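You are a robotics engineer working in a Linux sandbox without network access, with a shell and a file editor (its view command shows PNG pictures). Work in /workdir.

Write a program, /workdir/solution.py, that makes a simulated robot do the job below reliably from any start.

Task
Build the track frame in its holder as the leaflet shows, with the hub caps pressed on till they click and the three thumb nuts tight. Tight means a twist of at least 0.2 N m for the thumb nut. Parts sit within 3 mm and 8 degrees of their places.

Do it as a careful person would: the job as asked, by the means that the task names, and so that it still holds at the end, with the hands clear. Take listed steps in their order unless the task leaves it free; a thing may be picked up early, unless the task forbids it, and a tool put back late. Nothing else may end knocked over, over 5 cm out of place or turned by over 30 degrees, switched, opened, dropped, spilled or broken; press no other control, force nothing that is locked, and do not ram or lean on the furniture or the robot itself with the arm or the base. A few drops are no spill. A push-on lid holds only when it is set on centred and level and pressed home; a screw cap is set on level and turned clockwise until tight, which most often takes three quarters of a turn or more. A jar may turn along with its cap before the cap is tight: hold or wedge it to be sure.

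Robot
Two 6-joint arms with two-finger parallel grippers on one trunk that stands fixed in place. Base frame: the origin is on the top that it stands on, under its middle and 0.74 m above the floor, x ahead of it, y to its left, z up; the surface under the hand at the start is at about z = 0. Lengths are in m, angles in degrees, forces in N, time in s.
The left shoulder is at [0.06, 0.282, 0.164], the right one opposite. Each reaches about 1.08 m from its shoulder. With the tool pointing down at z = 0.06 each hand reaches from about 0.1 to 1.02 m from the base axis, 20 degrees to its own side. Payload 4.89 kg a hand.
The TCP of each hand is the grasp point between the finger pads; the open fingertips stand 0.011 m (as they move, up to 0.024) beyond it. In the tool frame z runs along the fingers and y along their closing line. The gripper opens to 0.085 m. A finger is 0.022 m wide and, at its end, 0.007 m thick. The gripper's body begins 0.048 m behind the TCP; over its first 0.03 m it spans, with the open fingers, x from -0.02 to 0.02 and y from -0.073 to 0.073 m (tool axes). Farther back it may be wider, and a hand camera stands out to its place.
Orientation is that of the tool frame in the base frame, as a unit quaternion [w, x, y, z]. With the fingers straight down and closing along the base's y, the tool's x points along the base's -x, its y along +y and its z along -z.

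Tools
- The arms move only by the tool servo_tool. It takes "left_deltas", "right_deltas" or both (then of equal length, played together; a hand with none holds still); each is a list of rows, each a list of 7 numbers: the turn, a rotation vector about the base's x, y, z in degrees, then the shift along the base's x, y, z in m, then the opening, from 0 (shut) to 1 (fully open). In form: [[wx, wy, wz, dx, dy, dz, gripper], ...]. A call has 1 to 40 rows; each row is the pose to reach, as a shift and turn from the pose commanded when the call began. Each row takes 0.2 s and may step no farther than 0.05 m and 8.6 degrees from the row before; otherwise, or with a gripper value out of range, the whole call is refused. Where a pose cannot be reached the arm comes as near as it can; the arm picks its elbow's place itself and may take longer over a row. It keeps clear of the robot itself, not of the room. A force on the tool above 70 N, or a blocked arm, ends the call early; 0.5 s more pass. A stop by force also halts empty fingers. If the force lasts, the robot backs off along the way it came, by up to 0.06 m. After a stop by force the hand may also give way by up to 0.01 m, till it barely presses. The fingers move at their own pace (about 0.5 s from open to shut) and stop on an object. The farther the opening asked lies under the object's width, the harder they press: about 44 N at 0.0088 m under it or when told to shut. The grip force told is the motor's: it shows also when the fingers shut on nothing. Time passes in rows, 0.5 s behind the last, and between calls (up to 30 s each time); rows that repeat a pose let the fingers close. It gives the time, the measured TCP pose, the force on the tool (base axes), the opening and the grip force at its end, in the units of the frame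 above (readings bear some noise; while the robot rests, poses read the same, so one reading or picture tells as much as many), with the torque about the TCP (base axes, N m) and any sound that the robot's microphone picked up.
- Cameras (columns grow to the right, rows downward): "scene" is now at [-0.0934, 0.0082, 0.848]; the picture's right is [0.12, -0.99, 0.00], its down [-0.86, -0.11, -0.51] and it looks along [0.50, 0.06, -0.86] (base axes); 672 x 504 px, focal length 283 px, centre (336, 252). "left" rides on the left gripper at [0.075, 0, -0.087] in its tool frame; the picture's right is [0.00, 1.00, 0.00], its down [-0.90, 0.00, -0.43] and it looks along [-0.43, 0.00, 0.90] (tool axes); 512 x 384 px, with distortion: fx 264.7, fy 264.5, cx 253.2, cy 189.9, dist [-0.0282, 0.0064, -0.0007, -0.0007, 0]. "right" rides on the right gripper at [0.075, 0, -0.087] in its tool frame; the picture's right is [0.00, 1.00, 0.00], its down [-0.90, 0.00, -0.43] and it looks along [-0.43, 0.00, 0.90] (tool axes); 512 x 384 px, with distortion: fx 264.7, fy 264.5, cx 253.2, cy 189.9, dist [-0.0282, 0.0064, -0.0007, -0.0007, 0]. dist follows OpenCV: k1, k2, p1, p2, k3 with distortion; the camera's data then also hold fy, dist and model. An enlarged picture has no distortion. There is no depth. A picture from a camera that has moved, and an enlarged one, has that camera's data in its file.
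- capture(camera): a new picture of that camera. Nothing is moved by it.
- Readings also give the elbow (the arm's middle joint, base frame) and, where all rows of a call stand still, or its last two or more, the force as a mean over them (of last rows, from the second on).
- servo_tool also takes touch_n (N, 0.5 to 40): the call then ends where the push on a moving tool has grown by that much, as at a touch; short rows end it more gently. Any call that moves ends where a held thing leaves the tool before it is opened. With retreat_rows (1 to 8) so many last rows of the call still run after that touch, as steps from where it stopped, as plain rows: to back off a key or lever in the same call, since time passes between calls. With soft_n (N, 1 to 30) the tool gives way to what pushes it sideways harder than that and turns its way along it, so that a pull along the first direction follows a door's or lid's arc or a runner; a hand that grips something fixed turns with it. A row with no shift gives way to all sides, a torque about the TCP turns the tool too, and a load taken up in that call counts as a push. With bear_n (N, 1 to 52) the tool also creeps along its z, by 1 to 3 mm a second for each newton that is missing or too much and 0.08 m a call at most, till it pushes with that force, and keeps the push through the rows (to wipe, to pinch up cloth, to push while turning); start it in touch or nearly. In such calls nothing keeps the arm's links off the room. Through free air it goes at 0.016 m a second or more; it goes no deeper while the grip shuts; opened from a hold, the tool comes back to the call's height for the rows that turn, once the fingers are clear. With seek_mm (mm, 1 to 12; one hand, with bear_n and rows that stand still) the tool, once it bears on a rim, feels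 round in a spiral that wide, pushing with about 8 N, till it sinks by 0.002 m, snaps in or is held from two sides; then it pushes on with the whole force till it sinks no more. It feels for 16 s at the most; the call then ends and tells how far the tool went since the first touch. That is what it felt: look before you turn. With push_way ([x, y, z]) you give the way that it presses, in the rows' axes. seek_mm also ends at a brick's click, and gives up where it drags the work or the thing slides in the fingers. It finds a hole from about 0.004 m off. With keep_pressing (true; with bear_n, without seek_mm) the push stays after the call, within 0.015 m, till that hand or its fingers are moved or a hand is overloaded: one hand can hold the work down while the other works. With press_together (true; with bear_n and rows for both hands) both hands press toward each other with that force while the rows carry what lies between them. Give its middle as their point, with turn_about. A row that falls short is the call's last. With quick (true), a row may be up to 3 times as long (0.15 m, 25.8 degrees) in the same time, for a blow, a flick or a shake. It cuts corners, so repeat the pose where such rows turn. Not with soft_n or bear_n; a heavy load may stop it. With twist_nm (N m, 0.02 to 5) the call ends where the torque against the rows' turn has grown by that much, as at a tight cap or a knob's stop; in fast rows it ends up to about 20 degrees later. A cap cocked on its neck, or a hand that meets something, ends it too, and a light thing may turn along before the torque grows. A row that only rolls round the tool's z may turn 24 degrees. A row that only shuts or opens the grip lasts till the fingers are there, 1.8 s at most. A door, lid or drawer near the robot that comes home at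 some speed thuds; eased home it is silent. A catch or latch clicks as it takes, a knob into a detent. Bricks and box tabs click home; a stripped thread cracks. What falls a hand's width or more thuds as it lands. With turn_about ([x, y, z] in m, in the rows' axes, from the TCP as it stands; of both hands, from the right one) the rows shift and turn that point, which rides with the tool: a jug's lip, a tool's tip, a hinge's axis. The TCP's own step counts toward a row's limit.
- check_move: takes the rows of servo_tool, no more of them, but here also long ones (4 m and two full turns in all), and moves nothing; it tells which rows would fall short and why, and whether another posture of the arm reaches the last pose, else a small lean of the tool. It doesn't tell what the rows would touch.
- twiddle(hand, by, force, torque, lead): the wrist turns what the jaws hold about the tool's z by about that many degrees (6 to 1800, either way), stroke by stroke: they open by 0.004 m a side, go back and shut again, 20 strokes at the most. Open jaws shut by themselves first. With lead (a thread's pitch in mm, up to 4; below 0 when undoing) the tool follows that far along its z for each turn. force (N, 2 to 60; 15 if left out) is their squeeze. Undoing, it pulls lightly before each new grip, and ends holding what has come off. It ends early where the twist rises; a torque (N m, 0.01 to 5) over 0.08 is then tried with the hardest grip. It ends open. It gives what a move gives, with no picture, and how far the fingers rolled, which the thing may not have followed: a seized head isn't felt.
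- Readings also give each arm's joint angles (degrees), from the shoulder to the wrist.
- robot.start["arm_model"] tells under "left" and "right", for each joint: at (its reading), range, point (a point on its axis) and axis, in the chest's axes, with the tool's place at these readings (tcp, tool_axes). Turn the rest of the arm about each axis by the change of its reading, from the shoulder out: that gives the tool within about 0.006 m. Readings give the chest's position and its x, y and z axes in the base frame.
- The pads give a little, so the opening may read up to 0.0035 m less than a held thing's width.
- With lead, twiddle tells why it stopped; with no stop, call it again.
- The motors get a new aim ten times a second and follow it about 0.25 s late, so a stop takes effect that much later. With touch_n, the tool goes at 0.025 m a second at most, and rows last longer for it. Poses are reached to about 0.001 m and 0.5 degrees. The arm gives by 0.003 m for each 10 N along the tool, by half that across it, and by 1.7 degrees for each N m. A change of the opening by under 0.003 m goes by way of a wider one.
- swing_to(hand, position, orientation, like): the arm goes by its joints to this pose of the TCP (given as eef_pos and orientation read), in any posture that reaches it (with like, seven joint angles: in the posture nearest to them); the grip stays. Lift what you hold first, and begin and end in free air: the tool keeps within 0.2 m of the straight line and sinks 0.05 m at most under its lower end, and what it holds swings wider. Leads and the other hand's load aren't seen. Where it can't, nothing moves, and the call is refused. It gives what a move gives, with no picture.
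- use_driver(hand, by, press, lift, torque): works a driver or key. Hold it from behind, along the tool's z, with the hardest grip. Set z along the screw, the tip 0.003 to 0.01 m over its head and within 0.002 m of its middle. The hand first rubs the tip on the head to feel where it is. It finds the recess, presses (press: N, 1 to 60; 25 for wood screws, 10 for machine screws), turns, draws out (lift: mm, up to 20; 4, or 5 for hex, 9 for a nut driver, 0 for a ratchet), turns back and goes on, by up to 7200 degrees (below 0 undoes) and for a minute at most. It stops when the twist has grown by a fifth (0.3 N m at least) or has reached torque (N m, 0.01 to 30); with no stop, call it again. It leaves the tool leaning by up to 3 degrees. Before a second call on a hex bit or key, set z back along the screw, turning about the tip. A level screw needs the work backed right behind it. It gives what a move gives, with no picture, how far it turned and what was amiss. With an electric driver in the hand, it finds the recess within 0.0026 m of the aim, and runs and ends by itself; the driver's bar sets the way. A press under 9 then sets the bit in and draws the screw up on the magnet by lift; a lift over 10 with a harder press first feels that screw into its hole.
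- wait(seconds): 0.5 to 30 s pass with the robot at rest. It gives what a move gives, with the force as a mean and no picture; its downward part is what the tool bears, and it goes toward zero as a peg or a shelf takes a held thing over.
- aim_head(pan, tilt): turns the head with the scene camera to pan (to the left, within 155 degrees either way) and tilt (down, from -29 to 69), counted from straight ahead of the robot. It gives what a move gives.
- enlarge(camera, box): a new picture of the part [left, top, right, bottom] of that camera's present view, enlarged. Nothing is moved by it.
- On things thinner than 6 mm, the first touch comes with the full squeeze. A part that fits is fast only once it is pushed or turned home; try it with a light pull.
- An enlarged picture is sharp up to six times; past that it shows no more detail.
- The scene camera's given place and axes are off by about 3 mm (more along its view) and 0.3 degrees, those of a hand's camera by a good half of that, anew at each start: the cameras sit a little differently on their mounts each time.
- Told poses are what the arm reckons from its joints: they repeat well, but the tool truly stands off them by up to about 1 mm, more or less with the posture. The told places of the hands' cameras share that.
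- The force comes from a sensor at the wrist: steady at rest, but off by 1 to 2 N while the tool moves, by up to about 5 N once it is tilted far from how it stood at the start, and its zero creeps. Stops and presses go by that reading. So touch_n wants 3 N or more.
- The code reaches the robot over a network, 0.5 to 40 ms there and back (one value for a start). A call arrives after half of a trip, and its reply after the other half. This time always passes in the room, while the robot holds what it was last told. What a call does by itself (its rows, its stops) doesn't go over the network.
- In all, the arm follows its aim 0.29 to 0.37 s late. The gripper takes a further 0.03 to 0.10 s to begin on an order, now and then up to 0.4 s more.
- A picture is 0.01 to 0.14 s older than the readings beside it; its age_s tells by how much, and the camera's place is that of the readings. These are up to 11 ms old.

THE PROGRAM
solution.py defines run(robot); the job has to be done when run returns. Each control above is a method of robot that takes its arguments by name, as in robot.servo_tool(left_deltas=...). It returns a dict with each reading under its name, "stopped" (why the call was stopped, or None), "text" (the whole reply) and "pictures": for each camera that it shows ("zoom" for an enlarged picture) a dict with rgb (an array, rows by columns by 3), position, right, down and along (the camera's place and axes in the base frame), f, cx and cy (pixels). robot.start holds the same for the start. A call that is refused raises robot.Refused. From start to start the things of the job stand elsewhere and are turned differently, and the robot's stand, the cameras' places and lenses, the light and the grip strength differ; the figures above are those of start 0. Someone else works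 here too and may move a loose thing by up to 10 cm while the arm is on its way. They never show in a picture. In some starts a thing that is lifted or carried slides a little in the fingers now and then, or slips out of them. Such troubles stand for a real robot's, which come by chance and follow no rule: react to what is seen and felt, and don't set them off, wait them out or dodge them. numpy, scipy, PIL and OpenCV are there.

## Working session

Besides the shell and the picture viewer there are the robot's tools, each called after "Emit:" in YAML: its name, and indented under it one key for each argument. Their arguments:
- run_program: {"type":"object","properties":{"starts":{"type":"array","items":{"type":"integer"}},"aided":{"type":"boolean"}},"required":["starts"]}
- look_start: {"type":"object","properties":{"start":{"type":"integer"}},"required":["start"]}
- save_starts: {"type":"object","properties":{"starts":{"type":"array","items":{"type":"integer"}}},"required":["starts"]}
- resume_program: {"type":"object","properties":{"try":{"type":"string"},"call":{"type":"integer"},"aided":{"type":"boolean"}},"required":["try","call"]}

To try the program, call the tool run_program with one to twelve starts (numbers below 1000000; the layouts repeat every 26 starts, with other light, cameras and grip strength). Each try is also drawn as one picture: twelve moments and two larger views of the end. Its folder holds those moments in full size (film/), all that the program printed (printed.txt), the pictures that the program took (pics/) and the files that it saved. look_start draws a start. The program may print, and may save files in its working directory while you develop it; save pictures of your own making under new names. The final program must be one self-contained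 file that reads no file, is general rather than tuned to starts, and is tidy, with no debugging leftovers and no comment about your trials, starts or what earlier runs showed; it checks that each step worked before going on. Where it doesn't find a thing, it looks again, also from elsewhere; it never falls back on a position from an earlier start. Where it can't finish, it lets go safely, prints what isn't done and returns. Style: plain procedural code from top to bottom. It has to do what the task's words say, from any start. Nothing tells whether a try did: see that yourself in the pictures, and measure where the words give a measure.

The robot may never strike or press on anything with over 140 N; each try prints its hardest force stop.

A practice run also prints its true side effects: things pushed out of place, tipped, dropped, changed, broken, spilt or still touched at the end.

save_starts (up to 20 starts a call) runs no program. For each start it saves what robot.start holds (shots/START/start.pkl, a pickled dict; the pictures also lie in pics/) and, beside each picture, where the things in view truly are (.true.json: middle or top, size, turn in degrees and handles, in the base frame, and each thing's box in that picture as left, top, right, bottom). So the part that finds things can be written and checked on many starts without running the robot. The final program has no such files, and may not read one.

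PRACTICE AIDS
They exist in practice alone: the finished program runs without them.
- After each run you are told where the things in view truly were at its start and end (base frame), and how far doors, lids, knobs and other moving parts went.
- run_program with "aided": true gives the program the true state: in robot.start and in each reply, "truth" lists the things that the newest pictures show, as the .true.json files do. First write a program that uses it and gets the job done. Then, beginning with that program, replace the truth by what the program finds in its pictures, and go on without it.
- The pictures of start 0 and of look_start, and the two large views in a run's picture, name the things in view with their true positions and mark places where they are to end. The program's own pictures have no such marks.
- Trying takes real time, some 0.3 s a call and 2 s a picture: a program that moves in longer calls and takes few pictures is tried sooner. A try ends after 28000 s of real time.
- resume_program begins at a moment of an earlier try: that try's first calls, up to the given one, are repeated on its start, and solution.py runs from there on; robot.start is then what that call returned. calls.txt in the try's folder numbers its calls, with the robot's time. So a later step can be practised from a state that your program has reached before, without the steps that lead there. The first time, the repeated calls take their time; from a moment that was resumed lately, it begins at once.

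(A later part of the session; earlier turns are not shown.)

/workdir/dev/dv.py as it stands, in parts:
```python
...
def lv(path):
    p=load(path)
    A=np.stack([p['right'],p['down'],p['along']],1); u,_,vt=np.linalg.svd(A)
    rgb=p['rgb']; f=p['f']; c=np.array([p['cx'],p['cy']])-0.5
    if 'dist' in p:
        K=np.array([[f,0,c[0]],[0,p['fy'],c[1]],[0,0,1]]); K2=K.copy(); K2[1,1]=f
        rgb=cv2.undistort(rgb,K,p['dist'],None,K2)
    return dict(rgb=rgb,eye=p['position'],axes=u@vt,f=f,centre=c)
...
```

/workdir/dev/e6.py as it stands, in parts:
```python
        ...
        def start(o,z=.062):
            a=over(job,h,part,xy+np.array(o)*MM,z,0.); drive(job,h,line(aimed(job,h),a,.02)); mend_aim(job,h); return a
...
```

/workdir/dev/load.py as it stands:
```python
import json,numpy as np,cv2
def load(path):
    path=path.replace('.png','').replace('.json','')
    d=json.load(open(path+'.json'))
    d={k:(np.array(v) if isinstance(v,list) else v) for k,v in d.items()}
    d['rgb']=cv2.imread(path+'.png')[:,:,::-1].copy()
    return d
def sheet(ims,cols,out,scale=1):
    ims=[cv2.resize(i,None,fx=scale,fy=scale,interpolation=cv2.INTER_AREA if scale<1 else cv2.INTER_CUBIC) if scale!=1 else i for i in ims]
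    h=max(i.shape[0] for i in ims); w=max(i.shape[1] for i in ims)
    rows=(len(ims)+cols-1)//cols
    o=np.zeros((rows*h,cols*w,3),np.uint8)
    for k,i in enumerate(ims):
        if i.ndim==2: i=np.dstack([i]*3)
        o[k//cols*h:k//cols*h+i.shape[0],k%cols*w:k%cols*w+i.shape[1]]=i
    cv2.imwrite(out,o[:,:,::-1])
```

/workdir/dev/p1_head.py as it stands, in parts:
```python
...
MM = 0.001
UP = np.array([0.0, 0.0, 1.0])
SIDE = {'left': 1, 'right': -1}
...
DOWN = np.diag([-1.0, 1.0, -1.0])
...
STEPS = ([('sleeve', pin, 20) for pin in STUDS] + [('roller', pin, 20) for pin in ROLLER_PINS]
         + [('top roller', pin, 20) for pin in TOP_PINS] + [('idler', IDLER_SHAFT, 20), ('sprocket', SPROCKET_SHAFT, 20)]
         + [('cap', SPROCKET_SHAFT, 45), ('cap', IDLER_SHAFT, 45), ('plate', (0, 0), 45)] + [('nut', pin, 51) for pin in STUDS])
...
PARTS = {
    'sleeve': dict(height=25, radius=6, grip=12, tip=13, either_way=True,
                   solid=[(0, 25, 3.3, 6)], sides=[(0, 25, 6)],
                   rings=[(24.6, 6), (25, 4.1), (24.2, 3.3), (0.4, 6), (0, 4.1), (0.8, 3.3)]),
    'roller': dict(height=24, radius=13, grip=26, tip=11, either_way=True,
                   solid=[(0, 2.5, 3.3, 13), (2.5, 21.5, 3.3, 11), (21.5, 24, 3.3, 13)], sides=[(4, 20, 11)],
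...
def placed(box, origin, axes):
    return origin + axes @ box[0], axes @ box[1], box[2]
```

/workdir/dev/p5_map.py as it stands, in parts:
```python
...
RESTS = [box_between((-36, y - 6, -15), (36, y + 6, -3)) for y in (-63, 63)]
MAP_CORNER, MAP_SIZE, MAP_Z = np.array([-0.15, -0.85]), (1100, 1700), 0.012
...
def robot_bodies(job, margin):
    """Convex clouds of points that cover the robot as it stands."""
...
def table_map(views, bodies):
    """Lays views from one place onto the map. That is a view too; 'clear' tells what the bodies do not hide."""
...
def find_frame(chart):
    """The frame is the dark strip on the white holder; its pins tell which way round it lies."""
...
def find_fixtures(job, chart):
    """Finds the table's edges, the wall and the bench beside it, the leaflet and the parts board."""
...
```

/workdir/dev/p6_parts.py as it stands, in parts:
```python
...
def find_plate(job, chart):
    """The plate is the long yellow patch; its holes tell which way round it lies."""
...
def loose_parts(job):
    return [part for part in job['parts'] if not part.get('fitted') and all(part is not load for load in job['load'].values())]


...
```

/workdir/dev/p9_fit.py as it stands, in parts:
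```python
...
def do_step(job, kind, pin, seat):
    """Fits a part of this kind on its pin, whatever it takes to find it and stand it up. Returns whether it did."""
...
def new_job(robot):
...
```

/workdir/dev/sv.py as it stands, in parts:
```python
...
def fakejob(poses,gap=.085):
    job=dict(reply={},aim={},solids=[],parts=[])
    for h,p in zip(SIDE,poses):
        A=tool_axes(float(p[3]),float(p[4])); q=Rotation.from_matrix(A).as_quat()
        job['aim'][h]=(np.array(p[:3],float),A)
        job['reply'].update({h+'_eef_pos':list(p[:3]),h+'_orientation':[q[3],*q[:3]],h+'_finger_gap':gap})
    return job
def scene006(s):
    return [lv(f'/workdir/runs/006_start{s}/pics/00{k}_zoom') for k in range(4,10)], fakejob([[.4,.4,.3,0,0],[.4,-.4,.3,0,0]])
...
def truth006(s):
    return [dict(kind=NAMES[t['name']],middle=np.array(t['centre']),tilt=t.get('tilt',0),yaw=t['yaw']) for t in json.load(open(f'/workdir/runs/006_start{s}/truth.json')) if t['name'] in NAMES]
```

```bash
    seen = inside(view, project(view, points), 25) & ((points - view['eye']) @ view['axes'][:, 2] > 0)
    seen &= np.linalg.norm((points - view['eye'])[:, :2], axis=1) < 1.2 * view['eye'][2]
    for middle, axes, half in view['blocks'] + job['leaflet'][:1] + HEAD_POST:
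        seen &= ~hidden_by_box(view['eye'], points, (middle, axes, half + margin / 2))
    along = points + np.linspace(0, 0.7, 8)[:, None, None] * (view['eye'] - points)
    for link in arm_links(hand, pose)[:4] + arm_links(OTHER[hand], PARKED[OTHER[hand]])[:4]:
        seen &= (from_link(along, link) > margin).all(0)
    return seen


def go_to_see(job, hands, place, distance, points=None, unlike=None):
    """Takes one of the hands to where its camera sees the place and most of the points, from another side than
    the eye unlike. Returns that hand, or None."""
    yaws, tilts = (grid.ravel() for grid in np.meshgrid(np.arange(-180.0, 180, 30), (-30.0, -15, 0, 20, 38, 54)))
    choices = []
    for hand, far in ((hand, far) for hand in hands for far in (distance, 1.35 * distance)):
        poses = np.column_stack([place - tool_axes(yaws, tilts) @ (CAMERA_AT + far * CAMERA_ALONG), yaws, tilts])
        for pose in poses[(room_at(job, hand, poses) > 0.012) & (poses[:, 2] > 0.065)]:
            seen = in_sight(job, hand, pose, np.vstack([place, place if points is None else points]), 0.016)
            back = tool_axes(*pose[3:]) @ -CAMERA_ALONG
            worth = seen.mean() + 0.3 * back[2] - far - 0.0005 * abs(wrap(pose[3] - aimed(job, hand)[3]))
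            if unlike is not None:
                worth += min(angle_between(back, unit(unlike - place)), 45) / 60
            if seen[0]:
                choices.append((worth + 0.05 * (hand == job['active']), hand, pose))
    for _, hand, pose in sorted(choices, key=lambda choice: -choice[0])[:4]:
        if go(job, hand, pose) is None:
            return hand
    return None


def search(job):
    """Looks with the hands, at what has not been seen and at doubtful parts, till no part is missing."""
    from_frame = np.hypot(MAP_X - job['frame'][0][0], MAP_Y - job['frame'][0][1])
    for _ in range(16):
        depth = cv2.distanceTransform(job['unseen'].view(np.uint8), cv2.DIST_L2, 5)
        doubtful = [part for part in loose_parts(job) if not part['sure'] and not part.get('examined')]
        if not [kind for kind in missing_kinds(job) if kind != 'plate'] or depth.max() < 6 and not doubtful:
            return
        if doubtful and (depth.max() < 24 or any(on_holder(job, part) for part in doubtful)):
            part = max(doubtful, key=lambda other: on_holder(job, other))
            hand = go_to_see(job, SIDE, part['middle'], 0.19)
            part['examined'] = True
            if hand:
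                examine(job, hand, part)
            continue
        spot = np.unravel_index((np.minimum(depth, 45) - 60 * from_frame - 99 * (depth < 5)).argmax(), MAP_SIZE)
        place, away = np.array([MAP_X[spot], MAP_Y[spot], MAP_Z]), np.hypot(MAP_X - MAP_X[spot], MAP_Y - MAP_Y[spot])
        near = (job['unseen'] & (away < 0.25))[::20, ::20]
        points = np.column_stack([MAP_X[::20, ::20][near], MAP_Y[::20, ::20][near], np.full(near.sum(), MAP_Z)])
        hand = go_to_see(job, SIDE, place, 0.27, points)
        if hand:
            update_parts(job, hand_map(job, hand, 2))
        job['unseen'] &= away > 0.035


def fit_standing(job, views, part, kind):
    """The fit of a part of this kind that stands upright at about the part's place."""
    shape, pixel = PARTS[kind], project(views[0], part['middle'])
    grounds = {ground_under(job, part['middle'] + 0.014 * heading(yaw)) for yaw in (0, 90, 180, 270)}
    fits = []
    for ground in grounds:
        start = onto_level(views[0], pixel, ground + shape['height'] / 2 * MM)
        start, _ = best_place(views, shape, start, np.eye(3), LEVEL * 0.018, 0.0006)
        fits.append(fit_body(views, shape, start, np.eye(3), np.diag((0.001, 0.001, 0.0003)), LEVEL * 0.7))
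    return dict(max(fits, key=lambda fit: fit['share']), kind=kind, axes=np.eye(3))


def fit_any_way(views, middle, kinds, span):
    """The best fit of a round part of one of these kinds, however it lies, from views of two sides."""
    heights = np.linspace(-1, 1, 130)
    axes = list(np.sqrt(1 - heights ** 2)[:, None] * np.array([heading(137.5 * k) for k in range(130)]) + heights[:, None] * UP)
    axes += [heading(yaw) for yaw in range(0, 360, 12)]
    fits = []
    for kind in kinds:
        tries = [(*best_place(views, PARTS[kind], middle, axes_along(axis), np.eye(3) * span, span / 14), axes_along(axis))
                 for axis in axes if axis[2] >= 0 or not PARTS[kind]['either_way']]
        for start, _, own in sorted(tries, key=lambda found: -found[1])[:6]:
            fit = fit_body(views, PARTS[kind], start, own, np.eye(3) * 0.002, own.T[:2] * 10, (2.0, 1.5, 1.0, 0.7, 0.5, 0.35, 0.3))
            fits.append(dict(fit, kind=kind))
    best = max(fits, key=lambda fit: fit['share'] - 4 / np.sqrt(fit['count'] + 1))
    axis = best['axes'][:, 2] * (np.sign(best['axes'][2, 2] + 1e-9) if PARTS[best['kind']]['either_way'] else 1)
    return dict(best, axes=axes_along(axis))


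def fit_plate(job, hand, plate):
    """The plate's place from its holes, on its rests or off them."""
    views = [look(job, hand), look_at(job, hand, plate['middle'], 0.07)]
    fits = []
    for level in (plate['middle'][2], 0.003, 0.009, 0.015):
        start = onto_level(views[0], project(views[0], plate['middle']), level)
        start, _ = best_place(views[:1], PARTS['plate'], start, plate['axes'], LEVEL * 0.014, 0.0008)
        fits.append(fit_body(views, PARTS['plate'], start, plate['axes'], np.eye(3) * 0.003, np.eye(3) * 2,
                             (3.0, 2.0, 1.5, 1.0, 0.7, 0.5, 0.35)))
    return dict(max(fits, key=lambda fit: fit['share']), kind='plate')


def examine(job, hand, part):
    """Takes a close look at a loose part and at what stands round it. Returns whether the part is there."""
    if part['kind'] == 'plate':
        fit = fit_plate(job, hand, part)
    else:
        views = [look_at(job, hand, part['middle'], PARTS[part['kind']]['radius'] * MM + 0.024)]
        fit = fit_standing(job, views, part, part['kind'])
    good = fit['share'] > 0.72 and fit['count'] > 60 or part['kind'] == 'plate' and fit['share'] > 0.5
    if good:
        part.update(middle=fit['middle'], axes=fit['axes'])
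    part.update(sure=good, examined=False)
    update_parts(job, hand_map(job, hand), keep=part if good else None)
    if not good and part['kind'] != 'plate' and any(part is other for other in job['parts']):
        kinds = next(kinds for kinds in COLOURED.values() if part['kind'] in kinds)
        views = [look_at(job, hand, part['middle'], PARTS[part['kind']]['radius'] * MM + 0.024)]
        second = go_to_see(job, [hand], part['middle'], 0.19, unlike=views[0]['eye'])
        if second:
            views.append(look_at(job, hand, part['middle'], PARTS[part['kind']]['radius'] * MM + 0.024))
        kinds = [kind for kind in kinds if sum(other['kind'] == kind and bool(other.get('fitted')) for other in job['parts'])
                 < sum(step[0] == kind for step in STEPS)]
        fit = fit_any_way(views, part['middle'], kinds, 0.016) if kinds else dict(share=0)
        good = fit['share'] > 0.55
        if good:
            part.update(kind=fit['kind'], middle=fit['middle'], axes=fit['axes'])
    part.update(sure=good, examined=True)
    if not good or any(other.get('fitted') and other['kind'] == part['kind'] != 'plate'
                       and np.linalg.norm(other['middle'] - part['middle']) < 0.008 for other in job['parts']):
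        forget(job, part)
        job['lost'] = True
        return False
    return True


def calibrate(job, hand):
    """Looks at the frame's pins from three sides: that tells where the frame is and how the camera sits."""
    seen, yaws, tools = [], [], []
    for yaw in (-90.0, 0.0, 90.0, 45.0, -45.0, 135.0, -135.0):
        if len(seen) == 3 or go(job, hand, np.array([*frame_point(job, (0, 0), 115), yaw, 0])):
            continue
        wide, close = look(job, hand), look_at(job, hand, frame_point(job, (0, 0), 52), 0.055)
        middle, _ = best_place([wide], PINS, *job['frame'], LEVEL * 0.016, 0.0007)
        fit = fit_body([wide], PINS, middle, job['frame'][1], np.eye(3) * 0.003, [UP * 2], (3.0, 2.0, 1.5, 1.0, 0.7, 0.5))
        fit = fit_body([close], PINS, fit['middle'], fit['axes'], np.eye(3) * 0.002, (), (0.7, 0.5, 0.35, 0.3))
        if fit['share'] > 0.5:
            seen.append(fit['middle'])
            yaws.append(yaw_of(fit['axes'] @ job['frame'][1].T))
            tools.append(measured(job, hand)[1])
    if len(seen) < 2:
        return False
    rows = np.vstack([np.hstack([LEVEL.T, -axes]) for axes in tools])
    solution = np.linalg.lstsq(rows, np.concatenate(seen), rcond=None)[0]
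    job['frame'] = np.array([*solution[:2], 0]), turn(UP, np.mean(yaws)) @ job['frame'][1]
    job['mount'][hand] = job['mount'][hand] + solution[2:]
    return True
E
cat > p8_grasp.py <<'E'

# ---------------------------------------------------------------- picking up and setting down
# A held part has its 'grip' (middle and axes in the tool's frame), the fingers' 'gap' and its 'points'.

TILTS = (-35.0, 55.0)
LOOK_BACK = 0.07


def upright_tilt(axis):
    """The tilt of the tool at which an axis, given in the tool's frame, points up."""
    return float(np.degrees(np.arctan2(axis[0], -axis[2])))


def possible_tilt(tilt):
    return TILTS[0] - 5 < wrap(tilt) < TILTS[1] + 5


def grasp_choices(part):
    """Ways to grasp a part, as rows of the pose, the part's width, the opening and a cost.

    Best is a grasp along the part's axis. Next comes one from which it can be set down upright, then lying.
    """
    shape, plate, rows = PARTS[part['kind']], part['kind'] == 'plate', []
    half = (shape['height'] - shape['tip']) / 2 * MM
    for axis in [part['axes'][:, 2] * sign for sign in (1, -1) if sign == 1 or shape['either_way'] and part['axes'][2, 2] < 0.3]:
        centre = part['middle'] + axis * shape['tip'] / 2 * MM
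        own = yaw_of(part['axes']) + 90 if plate else np.degrees(np.arctan2(axis[1], axis[0]))
        for yaw in np.concatenate([[own, own + 180], [] if plate else np.arange(-180.0, 180, 10)]):
            ahead, aside, up = axis @ turn(UP, yaw)
            lean = np.degrees(np.arctan2(ahead, up))
            if abs(aside) > (0.35 if plate else 0.14) or abs(aside) > 0.03 and abs(up) < 0.8:
                continue
            for tilt in {float(np.clip(np.round(lean, 1), *TILTS)), -35.0, -24.0, -12.0, 0.0, 12.0, 24.0, 35.0, 45.0, 55.0}:
                left = wrap(tilt - lean)
                cost = (0 if abs(left) < 2 else 1 + abs(left) / 100 if possible_tilt(left)
                        else 2.5 if possible_tilt(left + 90) or possible_tilt(left - 90) else 3.5)
                if plate and abs(left) > 25:
                    continue
                for off, more in ((22, 0), (-22, 0.02)) if plate else ((0, 0), (4, 0.2), (-4, 0.2), (8, 0.35), (-8, 0.35)):
                    for depth, worse in ((half, 0), (0.6 * half, 0.2), (0.2 * half, 0.4), (-0.1 * half, 0.6))[:3 + plate]:
                        rows.append((*centre, yaw, tilt, off * MM, depth, shape['grip'] * MM, cost + more + worse + 2 * abs(aside)))
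    if not plate and abs(part['axes'][2, 2]) < 0.2:
        own = np.degrees(np.arctan2(part['axes'][1, 2], part['axes'][0, 2]))
        rows += [(*part['middle'], own + yaw, tilt, 0, 0.6 * shape['radius'] * MM, shape['height'] * MM, 3 + abs(tilt) / 100)
                 for yaw in (90, -90) for tilt in (0, -20, 20, 35)]
    if not rows:
        return np.zeros((0, 8))
    rows = np.array(rows)
    beyond = np.array([tip_beyond(width) for width in rows[:, 7]]) - rows[:, 6]
    axes = tool_axes(rows[:, 3], rows[:, 4])
    rows[:, :3] -= axes[:, :, 0] * rows[:, 5:6] + axes[:, :, 2] * beyond[:, None]
    tips = rows[:, 2] + axes[:, 2, 2] * (beyond + rows[:, 6]) - 0.011 * np.abs(axes[:, 2, 0])
    rows = rows[tips > 0.001]
    return np.vstack([np.column_stack([rows[:, :5], rows[:, 7], rows[:, 7] + play, rows[:, 8] + worse])
                      for play, worse in ((0.016, 0), (0.007, 0.25))])


def best_grasps(job, part):
    """A few grasps that have room, the best first: (cost, hand, pose, width, opening)."""
    choices, found = grasp_choices(part), []
    for cost in np.unique(np.round(choices[:, 7], 1)):
        if found and cost > min(grasp[0] for grasp in found):
            break
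        level = choices[np.round(choices[:, 7], 1) == cost]
        for hand, (width, gap) in ((hand, pair) for hand in SIDE for pair in np.unique(level[:, 5:7], axis=0)):
            rows = level[(level[:, 5] == width) & (level[:, 6] == gap)]
            room = room_at(job, hand, rows[:, :5], gap, part)
            for back, opening, less in ((0, width, 0), (0.03, gap, 0), (LOOK_BACK, gap, 0.006)):
                rows, room = rows[room > 0.0012], room[room > 0.0012]
                if len(rows):
                    room = np.minimum(room, room_at(job, hand, backed(rows[:, :5], back), opening, part) - less)
            far = np.linalg.norm(part['middle'] - base_of(hand))
            for row, free in zip(rows[room > 0.0012], room[room > 0.0012]):
                effort = 0.06 * (hand != job['active']) + max(far - 0.55, 0) + 0.0006 * abs(wrap(row[3] - aimed(job, hand)[3]))
                found.append((row[7] + 60 * max(0.008 - free, 0) + effort, hand, row[:5], width, gap))
    found.sort(key=lambda grasp: grasp[0])
    few = []
    for grasp in found:
        if len(few) < 4 and all(grasp[1] != other[1] or np.abs(wrap(grasp[2] - other[2])[3:]).max() > 25 for other in few):
            few.append(grasp)
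    return few


def reach_over(job, part):
    """Takes a hand to a little short of its grasp on the part. Returns the hand, the grasp's pose and width, or None."""
    for _, hand, pose, width, gap in best_grasps(job, part):
        job['gap'][hand] = gap
        if go(job, hand, backed(pose, LOOK_BACK)) is None:
            return hand, pose, width
    return None


def hold(job, hand, part, middle, axes):
    """Notes where the part sits in the hand."""
    position, tool = measured(job, hand)
    part.update(middle=middle, axes=axes, grip=((middle - position) @ tool, tool.T @ axes))
    part.update(gap=float(reading(job, hand, 'finger_gap')), points=(part_points(part) - position) @ tool)
    job['load'][hand] = part


def still_held(job, hand):
    """Whether the hand still has its load. If not, the part has to be found again."""
    part = job['load'][hand]
    if part and ('left the tool' in (job['reply']['stopped'] or '') or reading(job, hand, 'finger_gap') < 0.45 * part['gap']):
        job['load'][hand], job['lost'] = None, True
        job['gap'][hand] = float(reading(job, hand, 'finger_gap')) + 0.004
        forget(job, part)
    return job['load'][hand] is not None


def pick_up(job, part):
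    """Looks at the part from close by, grasps it and lifts it. Returns the hand that holds it, or None."""
    kind, ready = part['kind'], reach_over(job, part)
    hand = ready[0] if ready else go_to_see(job, SIDE, part['middle'], 0.19)
    if hand is None or not examine(job, hand, part) or part['kind'] != kind:
        return None
    ready = reach_over(job, part)
    if ready is None:
        return None
    hand, pose, width = ready
    drive(job, hand, line(aimed(job, hand), backed(pose, 0.035)))
    drive(job, hand, line(aimed(job, hand), pose, 0.005), touch_n=7)
    opening = job['gap'][hand]
    if np.linalg.norm(measured(job, hand)[0] - pose[:3]) < 0.003 and -0.009 < set_gap(job, hand, 0) - width < 0.004:
        position, tool = measured(job, hand)
        axes = part['axes']
        if kind != 'plate' and abs(axes[:, 2] @ tool[:, 1]) < 0.7:
            axis = unit(axes[:, 2] - tool[:, 1] * (axes[:, 2] @ tool[:, 1]))
            flip = PARTS[kind]['either_way'] and not possible_tilt(upright_tilt(axis @ tool))
            axes = axes_along(-axis if flip else axis)
        hold(job, hand, part, part['middle'] - tool[:, 1] * ((part['middle'] - position) @ tool[:, 1]), axes)
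        shift(job, hand, UP * 0.012)
        return hand if still_held(job, hand) else None
    set_gap(job, hand, opening)
    drive(job, hand, line(aimed(job, hand), backed(pose, LOOK_BACK), 0.02))
    part.update(sure=False, examined=False)
    return None


def let_go(job, hand, play, back=0.06):
    """Opens the hand by play and draws it back along the fingers. Returns the part that it held."""
    part = job['load'][hand]
    position, tool = measured(job, hand)
    part.update(middle=position + tool @ part['grip'][0], axes=tool @ part['grip'][1], examined=False)
    set_gap(job, hand, part['gap'] + play)
    job['load'][hand] = None
    poses = line(aimed(job, hand), backed(aimed(job, hand), back), 0.02)
    drive(job, hand, np.vstack([poses, poses[-1]]))
    mend_aim(job, hand)
    return part


def free_spots(job, hand, radius):
    """Places on the bare table within easy reach of the hand, those with room and near the hand first."""
    x, y = MAP_X[::20, ::20], MAP_Y[::20, ::20]
    far = np.hypot(x - base_of(hand)[0], y - base_of(hand)[1])
    good = (under(table_box(job), -0.08) & ~job['unseen'])[::20, ::20] & (far > 0.32) & (far < 0.68) & (x > 0.18)
    good &= np.hypot(x - base_of(OTHER[hand])[0], y - base_of(OTHER[hand])[1]) > 0.3
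    spots = np.column_stack([x[good], y[good], np.zeros(good.sum())])
    solids = fixed_solids(job) + [part_solid(part) for part in job['parts'] if part is not job['load'][hand]]
    room = np.min([from_solid(spots, solid) for solid in solids], 0) - radius
    cost = np.linalg.norm(spots - aimed(job, hand)[:3], axis=1) + 12 * np.maximum(0.055 - room, 0)
    return spots[room > 0.012][np.argsort(cost[room > 0.012])]


def set_down(job, hand):
    """Sets the held part on a free spot: upright if the wrist can turn it so, else on its side."""
    part = job['load'][hand]
    shape, axis = PARTS[part['kind']], part['grip'][1][:, 2]
    ways = [upright_tilt(axis) + more for more in ((0, 180, 90, -90) if shape['either_way'] else (0, 90, -90, 180))]
    tilt = 0.0 if abs(axis[1]) > 0.7 else next(float(np.clip(wrap(way), *TILTS)) for way in ways if possible_tilt(way))
    yaws = aimed(job, hand)[3] + np.array((0, 30, -30, 60, -60, 90, -90, 120, -120, 150, -150, 180.0))
    axes = tool_axes(yaws, np.full(len(yaws), tilt))
    height = max(-(part['points'] @ axes[0][2]).min(), 0.001 - (tool_points(part['gap'])[0] @ axes[0][2]).min())
    for spot in free_spots(job, hand, shape.get('radius', 112) * MM)[:60:2]:
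        poses = np.column_stack([(spot - axes @ part['grip'][0])[:, :2], np.full(len(yaws), height), yaws, np.full(len(yaws), tilt)])
        room = np.min([room_at(job, hand, moved(poses, UP * 0.002), part['gap'] + 0.014), room_at(job, hand, moved(poses, UP * 0.02)),
                       room_at(job, hand, backed(poses, 0.06), part['gap'] + 0.014)], 0)
        for pose in poses[room > 0.008][:1]:
            stopped = go(job, hand, moved(pose, UP * 0.02))
            if not stopped:
                drive(job, hand, line(aimed(job, hand), moved(pose, -UP * 0.001), 0.003), touch_n=4)
            if not still_held(job, hand):
                return
            if not stopped:
                let_go(job, hand, 0.014)
                return
E
cat > p9_fit.py <<'E'

# ---------------------------------------------------------------- fitting the parts

HOVER, NUT_RESTS = 0.069, 57


def held_foot(part):
    """The held part's foot in the tool's frame."""
    middle, axes = part['grip']
    return middle - axes[:, 2] * PARTS[part['kind']]['height'] / 2 * MM


def foot_now(job, hand):
    position, tool = measured(job, hand)
    return position + tool @ held_foot(job['load'][hand])


def standing_at(part, foot, yaws):
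    """The poses, one for each yaw, that stand the held part upright with its foot at this place."""
    yaws = np.asarray(yaws, float)
    tilts = np.full(yaws.shape, upright_tilt(part['grip'][1][:, 2]))
    return np.concatenate([foot - tool_axes(yaws, tilts) @ held_foot(part), np.stack([yaws, tilts], -1)], -1)


def fitting_yaw(job, hand, foot, frame_axes):
    """The yaw at which to fit the held part, and how far the fingers may then open; None if there is no room."""
    part = job['load'][hand]
    spin = yaw_of(frame_axes) - yaw_of(tool_axes(0.0, upright_tilt(part['grip'][1][:, 2])) @ part['grip'][1])
    facing = posture(hand, standing_at(part, foot, [0.0]))['facing'][0]
    yaws = {'plate': [spin], 'sprocket': spin + np.arange(0, 360, 60), 'nut': [facing + 150]}.get(part['kind'], np.arange(0, 360, 7.5))
    poses, best = standing_at(part, foot, wrap(np.array(yaws))), None
    for play in (0.010, 0.0055):
        room = np.min([room_at(job, hand, backed(poses, back), part['gap'] + play) for back in (0, 0.025, 0.06)], 0)
        worth = np.minimum(room, 0.004) + 0.2 * play - 6e-6 * np.abs(wrap(poses[:, 3] - aimed(job, hand)[3]))
        if room[worth.argmax()] > -0.001 and (best is None or worth.max() > best[0]):
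            best = worth.max(), poses[worth.argmax(), 3], play
    return best and best[1:]


def see_load(job, hand):
    """Measures how the part sits in the hand, where it may have slid. Returns whether it was made out."""
    part = job['load'][hand]
    shape, (position, tool) = PARTS[part['kind']], measured(job, hand)
    middle, axes = position + tool @ part['grip'][0], tool @ part['grip'][1]
    if part['kind'] == 'plate':
        views, turns = [look(job, hand), look_at(job, hand, middle, 0.05)], tool.T * ((1,), (2,), (1,))
    else:
        views, turns = [look_at(job, hand, middle, shape['radius'] * MM + 0.012)], tool.T[:2] * ((0.7,), (3,))
    shifts = tool.T * ((0.001,), (0.0005,), (0.0015,))
    start, _ = best_place(views, shape, middle, axes, tool.T[:2] * ((0.003,), (0.001,)), 0.0003)
    fit = fit_body(views, shape, start, axes, shifts, turns)
    if fit['share'] < 0.7:
        tries = [(*best_place(views, shape, middle, own, tool.T * ((0.012,), (0.001,), (0.012,)), 0.0005), own)
                 for own in (turn(tool[:, 1], lean) @ axes for lean in range(-40, 41, 4))]
        fits = [fit_body(views, shape, start, own, shifts, turns) for start, _, own in sorted(tries, key=lambda found: -found[1])[:4]]
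        fit = max([dict(fit, share=fit['share'] + 0.05)] + fits, key=lambda found: found['share'])
    if part['kind'] == 'sprocket':
        fits = [fit_body(views, HEX_BORE, fit['middle'], fit['axes'] @ turn(UP, spin), shifts * 0.2, [fit['axes'][:, 2] * 6])
                for spin in range(0, 60, 6)]
        fit = dict(fit, axes=max(fits, key=lambda found: found['share'])['axes'])
    if fit['share'] > 0.45:
        hold(job, hand, part, fit['middle'], fit['axes'])
    return fit['share'] > 0.45


def see_pins(job, hand, pin):
    """The frame's place and axes as this hand sees them by the pin, or by all pins for the plate."""
    origin, axes = job['frame']
    if pin in PIN_TOPS:
        top = frame_point(job, pin, PIN_TOPS[pin])
        views = [look_at(job, hand, top, 0.012)]
        start, _ = best_place(views, PIN, top, axes, LEVEL * 0.002, 0.0002)
        fit = fit_body(views, PIN, start, axes, LEVEL * 0.001, (), (0.5, 0.35, 0.3))
        fit['middle'] = fit['middle'] - top + origin
    else:
        views = [look(job, hand), look_at(job, hand, frame_point(job, (0, 0), 52), 0.06)]
        for view in views:
            view['blocks'] = view['blocks'] + [part_solid(job['load'][hand])]
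        fit = fit_body(views, PINS, origin, axes, LEVEL * 0.001, [UP * 0.3], (1.5, 1.0, 0.7, 0.5, 0.35))
    return (fit['middle'], fit['axes']) if fit['share'] > 0.5 else (origin, axes)


def lower_onto(job, hand, place, yaw, top, seat):
    """Slides the held part down its pin, feeling for the hole where it misses. Returns whether it got down."""
    part = job['load'][hand]
    kind, wheel = part['kind'], part['kind'] in ('idler', 'sprocket')
    above, entered, home = (standing_at(part, place + UP * z * MM, yaw) for z in (top + 2.5, max(39 if wheel else top - 3, seat), seat - 2))
    level = standing_at(part, place + UP * HOVER, yaw)
    for leg in (line(aimed(job, hand), level, 0.02), line(level, above, 0.02)):
        if drive(job, hand, leg):
            return False
        mend_aim(job, hand)
    if kind == 'plate':
        entered = standing_at(part, place + UP * 0.047, yaw)
    drive(job, hand, np.vstack([line(above, entered, 0.0012), line(entered, home, 0.004)]), touch_n=8 if kind == 'nut' else 14)
    for attempt in range(4):
        if not still_held(job, hand):
            return False
        foot = foot_now(job, hand)
        if foot[2] < (seat + (1.7 if kind == 'nut' else 2.5)) * MM or attempt == 3:
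            break
        if kind == 'sprocket' and foot[2] < 0.044 and attempt != 1:
            sweeps = np.concatenate([np.arange(0, 12, 1.5), np.arange(12, -12, -1.5), np.arange(-12, 1, 1.5)]) * (1 + attempt)
            for some in np.array_split(sweeps, 8):
                drive(job, hand, standing_at(part, foot_now(job, hand), yaw + some), bear_n=8)
                if foot_now(job, hand)[2] < foot[2] - 0.002:
                    break
        drive(job, hand, [aimed(job, hand)] * 2, bear_n=10, seek_mm=4)
    return foot[2] < (seat + (1.7 if kind == 'nut' else 2.5)) * MM and np.linalg.norm((foot - place)[:2]) < 0.005


def is_seated(job, hand, part, place, seat):
    """Looks whether the part that was just let go sits at its height on its pin."""
    shape = PARTS[part['kind']]
    middle = place + UP * (seat + shape['height'] / 2) * MM
    axes = job['frame'][1]
    views = [look_at(job, hand, middle, shape.get('radius', 70) * MM + 0.012)]
    start, _ = best_place(views, shape, middle, axes, np.diag((0.0006, 0.0006, 0.002)), 0.0003)
    fit = fit_body(views, shape, start, axes, np.diag((0.0004, 0.0004, 0.002)), np.eye(3) * 0.5 if part['kind'] == 'plate' else ())
    part.update(middle=middle, axes=axes)
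    if fit['share'] > 0.5 and abs(fit['middle'][2] - middle[2]) < 0.0022:
        return True
    if part['kind'] == 'plate':
        fit = fit_plate(job, hand, part)
    else:
        if go_to_see(job, [hand], middle, 0.19, unlike=views[0]['eye']):
            views.append(look_at(job, hand, middle, shape['radius'] * MM + 0.024))
        fit = fit_any_way(views, middle + UP * 0.008, [part['kind']], 0.016)
    if fit['share'] > 0.45 and np.linalg.norm(fit['middle'] - middle) < 0.0028 and angle_between(fit['axes'][:, 2], UP) < 7:
        return True
    part.update(middle=fit['middle'], axes=fit['axes'])
    return False


def heard(job, sound):
    return sound in job['reply']['text'].lower()


def press_cap(job, hand, cap):
    """Presses the cap home with the shut fingers. Returns whether it clicked."""
    top = cap['middle'] + UP * PARTS['cap']['height'] / 2 * MM
    pose = np.array([*(top + UP * tip_beyond(0)), aimed(job, hand)[3], 0])
    job['gap'][hand] = 0
    if go(job, hand, moved(pose, UP * 0.012)):
        return False
    drive(job, hand, line(aimed(job, hand), moved(pose, -UP * 0.004), 0.003), touch_n=5)
    clicked = heard(job, 'click')
    for force in (20, 35, 50):
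        if not clicked:
            drive(job, hand, [aimed(job, hand)] * 5, bear_n=force)
            clicked = heard(job, 'click')
    drive(job, hand, line(aimed(job, hand), moved(pose, UP * 0.045), 0.02))
    return clicked


def rolled(pose, degrees, step, sink=0.0):
    """Poses that roll the hand clockwise about its fingers, and sink as a thread does."""
    count = int(np.ceil(abs(degrees) / step))
    return pose + np.arange(1, count + 1)[:, None] / count * np.array([0, 0, -sink, -degrees, 0])


def screw_down(job, hand):
    """Runs the held nut down its stud stroke by stroke and tightens it. Returns whether it is tight."""
    nut, foot, yaw = job['load'][hand], foot_now(job, hand), aimed(job, hand)[3]
    first = standing_at(nut, foot, yaw - np.linspace(8, 296, 37))
    drive(job, hand, moved(first, -UP * np.linspace(0.0003, 0.0012, 37)[:, None]), twist_nm=0.15)
    if not still_held(job, hand):
        return False
    start = np.array([*foot_now(job, hand)[:2], 0.057 + tip_beyond(nut['gap']), yaw, 0])
    let_go(job, hand, 0.008, 0.0)
    snug = tight = 0
    for _ in range(24):
        set_gap(job, hand, 0.034)
        drive(job, hand, line(aimed(job, hand), np.array([*start[:3], aimed(job, hand)[3], 0])))
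        back = (yaw - aimed(job, hand)[3]) % 360
        if 5 < back < 340:
            drive(job, hand, rolled(aimed(job, hand), -back, 23))
        mend_aim(job, hand)
        if tight == 2 or set_gap(job, hand, 0 if snug else 0.023) < 0.0235 + 0.001 * (not snug):
            break
        if snug:
            stopped = drive(job, hand, rolled(aimed(job, hand), 120, 3, 0.0003), twist_nm=0.35)
            turned = wrap(yaw - aimed(job, hand)[3])
            tight = (2 if tight and turned < 20 else 1) if stopped and 'torque' in stopped else 0
        else:
            snug = bool(drive(job, hand, rolled(aimed(job, hand), 299, 23, 0.0008), twist_nm=0.12))
    set_gap(job, hand, 0.036)
    drive(job, hand, np.vstack([line(aimed(job, hand), backed(aimed(job, hand), 0.05), 0.02), backed(aimed(job, hand), 0.05)]))
    return tight == 2


def fit_on(job, hand, pin, seat):
    """Takes the held part to its pin and fits it. Returns whether it is in place; the hand may still hold it if not."""
    part = job['load'][hand]
    kind, frame = part['kind'], job['frame']
    for _ in range(3):
        place = frame_point(job, pin, 0)
        way = fitting_yaw(job, hand, place + UP * seat * MM, frame[1])
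        if way is None or abs(upright_tilt(part['grip'][1][:, 2])) > (26 if kind == 'plate' else 10):
            return False
        aside = frame[1][:, 0] * 0.058 if kind == 'plate' else heading(way[0]) * (PARTS[kind]['radius'] + 4) * MM
        stopped = go(job, hand, standing_at(part, place + aside + UP * HOVER, way[0]))
        if not still_held(job, hand) or stopped or not see_load(job, hand):
            return False
        frame = see_pins(job, hand, pin)
        place = frame[0] + frame[1] @ np.array([*pin, 0]) * MM
        exact = fitting_yaw(job, hand, place + UP * seat * MM, frame[1])
        if exact is None or abs(upright_tilt(part['grip'][1][:, 2])) > (26 if kind == 'plate' else 10):
            return False
        if abs(wrap(exact[0] - way[0])) > 40:
            continue
        if lower_onto(job, hand, place, exact[0], PIN_TOPS.get(pin, 60), NUT_RESTS if kind == 'nut' else seat):
            break
        if still_held(job, hand):
            shift(job, hand, UP * max(HOVER - foot_now(job, hand)[2], 0.002), 0.008)
        if not still_held(job, hand):
            return False
    else:
        return False
    done = screw_down(job, hand) if kind == 'nut' else bool(let_go(job, hand, exact[1]))
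    if not any(part is other for other in job['parts']) or not is_seated(job, hand, part, place, seat):
        return False
    if kind == 'cap':
        done = press_cap(job, hand, part)
    part['fitted'] = 'new'
    part['done'] = done
    return True


# ---------------------------------------------------------------- the job

def next_part(job, kind):
    """The loose part of this kind to take next: one that has strayed onto the holder, else one with a good grasp."""
    choices = []
    for part in loose_parts(job):
        if part['kind'] == kind:
            grasps = best_grasps(job, part)
            cost = grasps[0][0] if grasps else 6
            choices.append((cost + 0.7 * (not part['sure']) + 2 * part.get('failures', 0) - 5 * on_holder(job, part), part))
    return min(choices, key=lambda choice: choice[0], default=(0, None))[1]


def do_step(job, kind, pin, seat):
    """Fits a part of this kind on its pin, whatever it takes to find it and stand it up. Returns whether it did."""
    fruitless = 0
    for _ in range(14):
        if job['lost'] and missing_kinds(job):
            survey(job)
        job['lost'] = False
        part = next_part(job, kind)
        if part is None:
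            fruitless += 1
            if fruitless > 2:
                return False
            survey(job)
            continue
        hand = pick_up(job, part)
        if hand is None:
            part['failures'] = part.get('failures', 0) + 1
        elif fit_on(job, hand, pin, seat):
            return True
        elif job['load'][hand]:
            set_down(job, hand)
            if job['load'][hand]:
                return False
    return False


def get_bearings(job):
    """Finds the frame, and by its pins how the three cameras sit. Returns whether that worked."""
    for pan in (0.0, 12.0, -12.0):
        chart = scene_map(job, pan)
        job['frame'] = seen = find_frame(chart)
        if seen is not None:
            find_fixtures(job, chart)
            if all(calibrate(job, hand) or calibrate(job, hand) for hand in SIDE):
                job['mount']['scene'] = job['frame'][0] - seen[0]
                return True
    return False


def new_job(robot):
    job = dict(robot=robot, reply=robot.start, aim={}, readings={}, lens={}, active='left', lost=False,
               gap=dict.fromkeys(SIDE, FULL_GAP), load=dict.fromkeys(SIDE), mount={name: np.zeros(3) for name in (*SIDE, 'scene')},
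               frame=None, room=STAND, leaflet=[], board=[], rests=[], parts=[], before=None)
    for hand in SIDE:
        lose_aim(job, hand)
        view, (position, tool) = as_view(robot.start['pictures'][hand]), measured(job, hand)
        job['lens'][hand] = dict(view, eye=(view['eye'] - position) @ tool, axes=tool.T @ view['axes'])
    return job


def run(robot):
    job, left = new_job(robot), list(STEPS)
    try:
        if get_bearings(job):
            survey(job)
            while left and do_step(job, *left[0]):
                if left.pop(0)[0] == 'plate':
                    survey(job)
    except robot.Refused as refusal:
        print('The robot refused a move:', refusal)
    for hand in sorted(SIDE, key=lambda hand: hand != job['active']):
        if still_held(job, hand):
            set_down(job, hand)
        park(job, hand)
    faults = [f'{kind} at {pin} not fitted' for kind, pin, _ in left]
    faults += [f"a {part['kind']} is not fast" for part in job['parts'] if part.get('fitted') and not part['done']]
    print('Not done: ' + '; '.join(faults) if faults else 'The track frame is built.')
E
cat > zz_debug.py <<'E'


# ======== development only ========
import pickle, time, traceback
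_LOG=open('log.txt','w'); _REC=[]; _J={}
def _say(*a):
    j=_J.get('job'); t=j['reply'].get('clock',0) if j else 0
    print('%6.1f'%t,'#%d'%len(_REC),*a,file=_LOG,flush=True)
def _mm(v): return np.round(np.asarray(v,float)*1000,1).tolist()
def _p(part): return '%s%s%s'%(part['kind'],_mm(part['middle']),'' if part['axes'][2,2]>.997 else np.round(part['axes'][:,2],2).tolist())+('' if part.get('sure',1) else '?')
def _wrap(name,show):
    f=globals()[name]
    def g(*a,**k):
        t=time.process_time(); r=f(*a,**k)
        try:
            s=show(r,*a,**k)
            if s is not None: _say(name,s,'cpu%.1f'%(time.process_time()-t) if time.process_time()-t>3 else '')
        except Exception as e: _say(name,'showfail',repr(e))
        return r
    globals()[name]=g
class _Robot:
    def __init__(s,r): s._r=r; s.start=r.start; s.Refused=r.Refused
    def __getattr__(s,name):
        f=getattr(s._r,name)
        def g(**k):
            r=f(**k); q={x:y for x,y in r.items() if x not in('pictures','arm_model')}
            q['pictures']={c:{x:y for x,y in p.items() if x!='rgb'} for c,p in r.get('pictures',{}).items()}
            _REC.append((name,k,q))
            tail=r.get('text','').partition('head pan')[2][20:]
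            if name=='servo_tool' and any(w in r.get('text','').lower() for w in ('sound','click','thud','crack','heard')): _say('SOUND',repr(tail[:200]),[x for x in r if not x.startswith(('left','right','chest'))])
            return r
        return g
def _drv(r,job,hand,poses,**o):
    if r or o: return '%s %s %s F%s M%s g%.1f %s %s'%(hand[0],o,_mm(measured(job,hand)[0]),reading(job,hand,'force').tolist(),reading(job,hand,'moment').tolist(),1e3*reading(job,hand,'finger_gap'),'foot%s'%_mm(foot_now(job,hand)-job['frame'][0]) if job['load'][hand] else 'yaw%.0f'%aimed(job,hand)[3],(r or '')[:90])
_wrap('drive',_drv)
_wrap('travel',lambda r,job,hand,goal:'%s %s %s'%(hand[0],np.round(goal,3).tolist(),r) if r else None)
_wrap('calibrate',lambda r,job,hand:'%s %s mount%s frame%s yaw%.2f'%(hand,r,_mm(job['mount'][hand]),_mm(job['frame'][0]),yaw_of(job['frame'][1])))
_wrap('survey',lambda r,job:'missing%s '%missing_kinds(job)+' '.join(_p(p) for p in loose_parts(job)))
_wrap('go_to_see',lambda r,job,hands,place,*a,**k:'%s %s %s'%(r,_mm(place),r and np.round(aimed(job,r),2).tolist()))
_wrap('update_parts',lambda r,job,*a,**k:'n%d missing%s unsure %s'%(len(job['parts']),missing_kinds(job),[_p(p) for p in loose_parts(job) if not p['sure']]) if missing_kinds(job) or len(job['parts'])!=18 else None)
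_wrap('fit_standing',lambda r,job,views,part,kind:'%s share%.2f n%d moved%s'%(_p(r),r['share'],r['count'],_mm(r['middle']-part['middle'])))
_wrap('fit_any_way',lambda r,*a:'%s share%.2f n%d'%(_p(r),r['share'],r['count']))
_wrap('fit_plate',lambda r,*a:'%s yaw%.2f share%.2f n%d'%(_p(r),yaw_of(r['axes']),r['share'],r['count']))
_wrap('reach_over',lambda r,job,part:'%s %s'%(_p(part),r and (r[0],np.round(r[1],3).tolist(),round(job['gap'][r[0]],3))))
_wrap('pick_up',lambda r,job,part:'%s %s %s'%(part['kind'],r,r and (_mm(part['grip'][0]),'gap%.1f'%(part['gap']*1e3))))
_LAST={}
_fb=fit_body
def fit_body(*a,**k):
    _LAST['fit']=r=_fb(*a,**k); return r
_wrap('see_load',lambda r,job,hand:'%s grip%s axis%s share%.2f gap%.1f'%(r,_mm(job['load'][hand]['grip'][0]),np.round(np.degrees(job['load'][hand]['grip'][1][:2,2]),1).tolist(),_LAST['fit']['share'],1e3*job['load'][hand]['gap']))
_wrap('see_pins',lambda r,job,hand,pin:'%s d%s yaw%.2f share%.2f n%d'%(pin,_mm(r[0]-job['frame'][0]),yaw_of(r[1]),_LAST['fit']['share'],_LAST['fit']['count']))
_wrap('fitting_yaw',lambda r,*a:'None' if r is None else None)
_wrap('is_seated',lambda r,job,hand,part,place,seat:'%s d%s share%.2f'%(r,_mm(_LAST['fit']['middle']-place-UP*(seat+PARTS[part['kind']]['height']/2)*MM),_LAST['fit']['share']))
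_wrap('press_cap',lambda r,*a:str(r)); _wrap('screw_down',lambda r,*a:str(r)); _wrap('set_down',lambda r,job,hand:str(job['load'][hand] is None))
_wrap('do_step',lambda r,job,*a:'%s %s ================'%(a,r))
_nj=new_job
def new_job(robot):
    _J['job']=j=_nj(robot); return j
_run=run
def run(robot):
    try: _run(_Robot(robot))
    except Exception:
        _say(traceback.format_exc()); print(traceback.format_exc()[-600:])
    finally:
        s=dict(robot.start); pickle.dump((s,_REC),open('rec.pkl','wb'))
E
cat > mk.sh <<'E'
#!/bin/sh
cd /workdir/dev
if [ "$1" = final ]; then cat p[0-9]*_*.py > ../solution.py; else cat p[0-9]*_*.py zz_debug.py $1 > ../solution.py; fi
python3 -m py_compile ../solution.py && wc -l ../solution.py
E
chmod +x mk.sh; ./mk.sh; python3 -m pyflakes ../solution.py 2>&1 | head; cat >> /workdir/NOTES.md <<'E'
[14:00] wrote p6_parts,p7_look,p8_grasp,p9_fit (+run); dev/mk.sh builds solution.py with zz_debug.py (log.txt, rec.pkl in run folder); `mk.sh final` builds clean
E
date
```

```text
1767 ../solution.py
python3.13: No module named pyflakes
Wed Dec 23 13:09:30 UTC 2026
```

```bash
cd /workdir/dev; cat > fake.py <<'E'
# offline kinematic dry run (no vision, no physics)
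import sys,pickle,time
from sv import *
import dv
G=dv.__dict__
class Fake:
    class Refused(Exception): pass
    def __init__(s):
        s.start=pickle.load(open(glob.glob('/workdir/shots/*/start.pkl')[0],'rb')); s.r=dict(s.start); s.t=0; s.job=None
        s.p={h:(np.array(s.start[h+'_eef_pos']),DOWN.copy()) for h in SIDE}; s.w=0
    def servo_tool(s,**k):
        h='left' if 'left_deltas' in k else 'right'; rows=np.array(k[h+'_deltas']); assert len(rows)<=40
        prev=np.zeros(7)
        for r in rows:
            d=Rotation.from_rotvec(r[:3],degrees=True)*Rotation.from_rotvec(prev[:3],degrees=True).inv()
            v=d.as_rotvec(degrees=True); lim=24 if np.hypot(*v[:2])<.05 and np.hypot(*(r-prev)[3:5])<1e-5 else 8.6
            assert np.linalg.norm(v)<=lim and np.linalg.norm((r-prev)[3:6])<=.05,(v,r-prev); prev=r
        s.t+=.5+.2*len(rows); p,R=s.p[h]; p=p+rows[-1,3:6]; R=Rotation.from_rotvec(rows[-1,:3],degrees=True).as_matrix()@R; s.p[h]=p,R
        q=Rotation.from_matrix(R).as_quat()
        s.r=dict(s.r,clock=s.t,text='click',stopped='torque' if k.get('twist_nm',0)>.3 or k.get('twist_nm')==.12 else None); s.r.update({h+'_eef_pos':p.tolist(),h+'_orientation':[q[3],*q[:3]],h+'_finger_gap':max(rows[-1,6]*.085,s.w if s.job['gap'][h]<s.w else 0)})
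        if s.r['stopped'] and k.get('twist_nm',0)>.3: p0=s.p[h]; R=Rotation.from_rotvec(-rows[-1,:3],degrees=True).as_matrix()@R; s.p[h]=p,R; q=Rotation.from_matrix(R).as_quat(); s.r[h+'_orientation']=[q[3],*q[:3]]
        return s.r
def setup(s):
    robot=Fake(); job=new_job(robot); robot.job=job
    views,j0=scene006(s); chart=table_map([lv(f'/workdir/runs/006_start{s}/pics/003_scene')]+views,robot_bodies(j0,.008))
    job['frame']=find_frame(chart); find_fixtures(job,chart); pl=find_plate(job,chart); job['rests']=[placed(b,pl['middle'],pl['axes']) for b in RESTS]
    T=truth006(s); off=pl['middle']-[x for x in T if x['kind']=='plate'][0]['middle']; off[2]=0
    job['parts']=[pl]+[dict(kind=t['kind'],middle=t['middle']+off*0,axes=np.eye(3),sure=True) for t in T if t['kind']!='plate']
    job['unseen']=np.zeros(MAP_SIZE,bool); return robot,job
def patch(robot):
    def ex(job,hand,part): part.update(sure=True,examined=True); return True
    ro=G.setdefault('_ro',G['reach_over'])
    def reach(job,part):
        r=ro(job,part); robot.w=r[2] if r else 0; robot.last=r; return r
    G.update(examine=ex,reach_over=reach,see_load=lambda job,h:True,see_pins=lambda job,h,p:job['frame'],is_seated=lambda job,h,part,place,seat:(part.update(middle=place+UP*(seat+PARTS[part['kind']]['height']/2)*MM),True)[1],survey=lambda job:None)
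    sd=G.setdefault('_sd',G['set_down']); tr=G.setdefault('_tr',G['travel'])
    def sd2(job,h): print('[stage %s %s tilt%.0f]'%(job['load'][h]['kind'],robot.last[1][:2].round(2),robot.last[1][4]),end=''); sd(job,h)
    def tr2(job,h,g):
        r=tr(job,h,g)
        if r: print('[%s %s %s]'%(r,h,np.round(g,2)),end='')
        return r
    G.update(set_down=sd2,travel=tr2)
if __name__=='__main__':
  for s in map(int,sys.argv[1:]):
    robot,job=setup(s); patch(robot); t=time.time(); print(s,end=' ')
    for st in STEPS:
        if not do_step(job,*st): print('FAIL',st,[p['middle'] for p in loose_parts(job) if p['kind']==st[0]],end=' ')
    print('robot %.0f cpu %.0f'%(robot.t,time.time()-t),flush=True)
E
timeout 560 python3 fake.py 1 2 3 > /tmp/o1 2>&1 & timeout 560 python3 fake.py 4 5 6 > /tmp/o2 2>&1; wait; cat /tmp/o1 /tmp/o2 | cut -c1-900
```

```text
1 [stage roller [0.28 0.45] tilt12][stage top roller [0.19 0.44] tilt-24]robot 567 cpu 33
2 [stage sleeve [ 0.16 -0.33] tilt35][stage roller [0.19 0.57] tilt12][stage idler [0.15 0.49] tilt35][stage sprocket [ 0.02 -0.27] tilt-24][stage cap [ 0.16 -0.02] tilt0][stage cap [ 0.19 -0.03] tilt0][stage cap [ 0.19 -0.03] tilt0][stage cap [ 0.19 -0.03] tilt0][stage cap [ 0.19 -0.03] tilt0][stage cap [ 0.19 -0.03] tilt0][stage cap [ 0.19 -0.03] tilt0][stage cap [ 0.19 -0.03] tilt0][stage cap [ 0.19 -0.03] tilt0][stage cap [ 0.19 -0.03] tilt0][stage cap [ 0.19 -0.03] tilt0][stage cap [ 0.19 -0.03] tilt0][stage cap [ 0.19 -0.03] tilt0][stage cap [ 0.19 -0.03] tilt0]FAIL ('cap', (0, 152), 45) [array([ 0.19      , -0.02999997,  0.0065    ])] robot 686 cpu 68
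3 [stage nut [ 0.21 -0.44] tilt-24]robot 507 cpu 33
4 [stage top roller [0.09 0.26] tilt-24][stage sprocket [ 0.21 -0.27] tilt12][stage nut [0.11 0.02] tilt-24]robot 514 cpu 35
5 [stage roller [0.12 0.21] tilt-12][stage sprocket [ 0.15 -0.31] tilt-24]FAIL ('cap', (0, 152), 45) [] [stage nut [ 0.23 -0.3 ] tilt-12]robot 527 cpu 33
6 [stage roller [0.2  0.25] tilt-12][stage roller [0.25 0.44] tilt12][stage sprocket [ 0.2  -0.39] tilt24][stage nut [ 0.16 -0.23] tilt-12][stage nut [ 0.28 -0.41] tilt-12]robot 564 cpu 60
```

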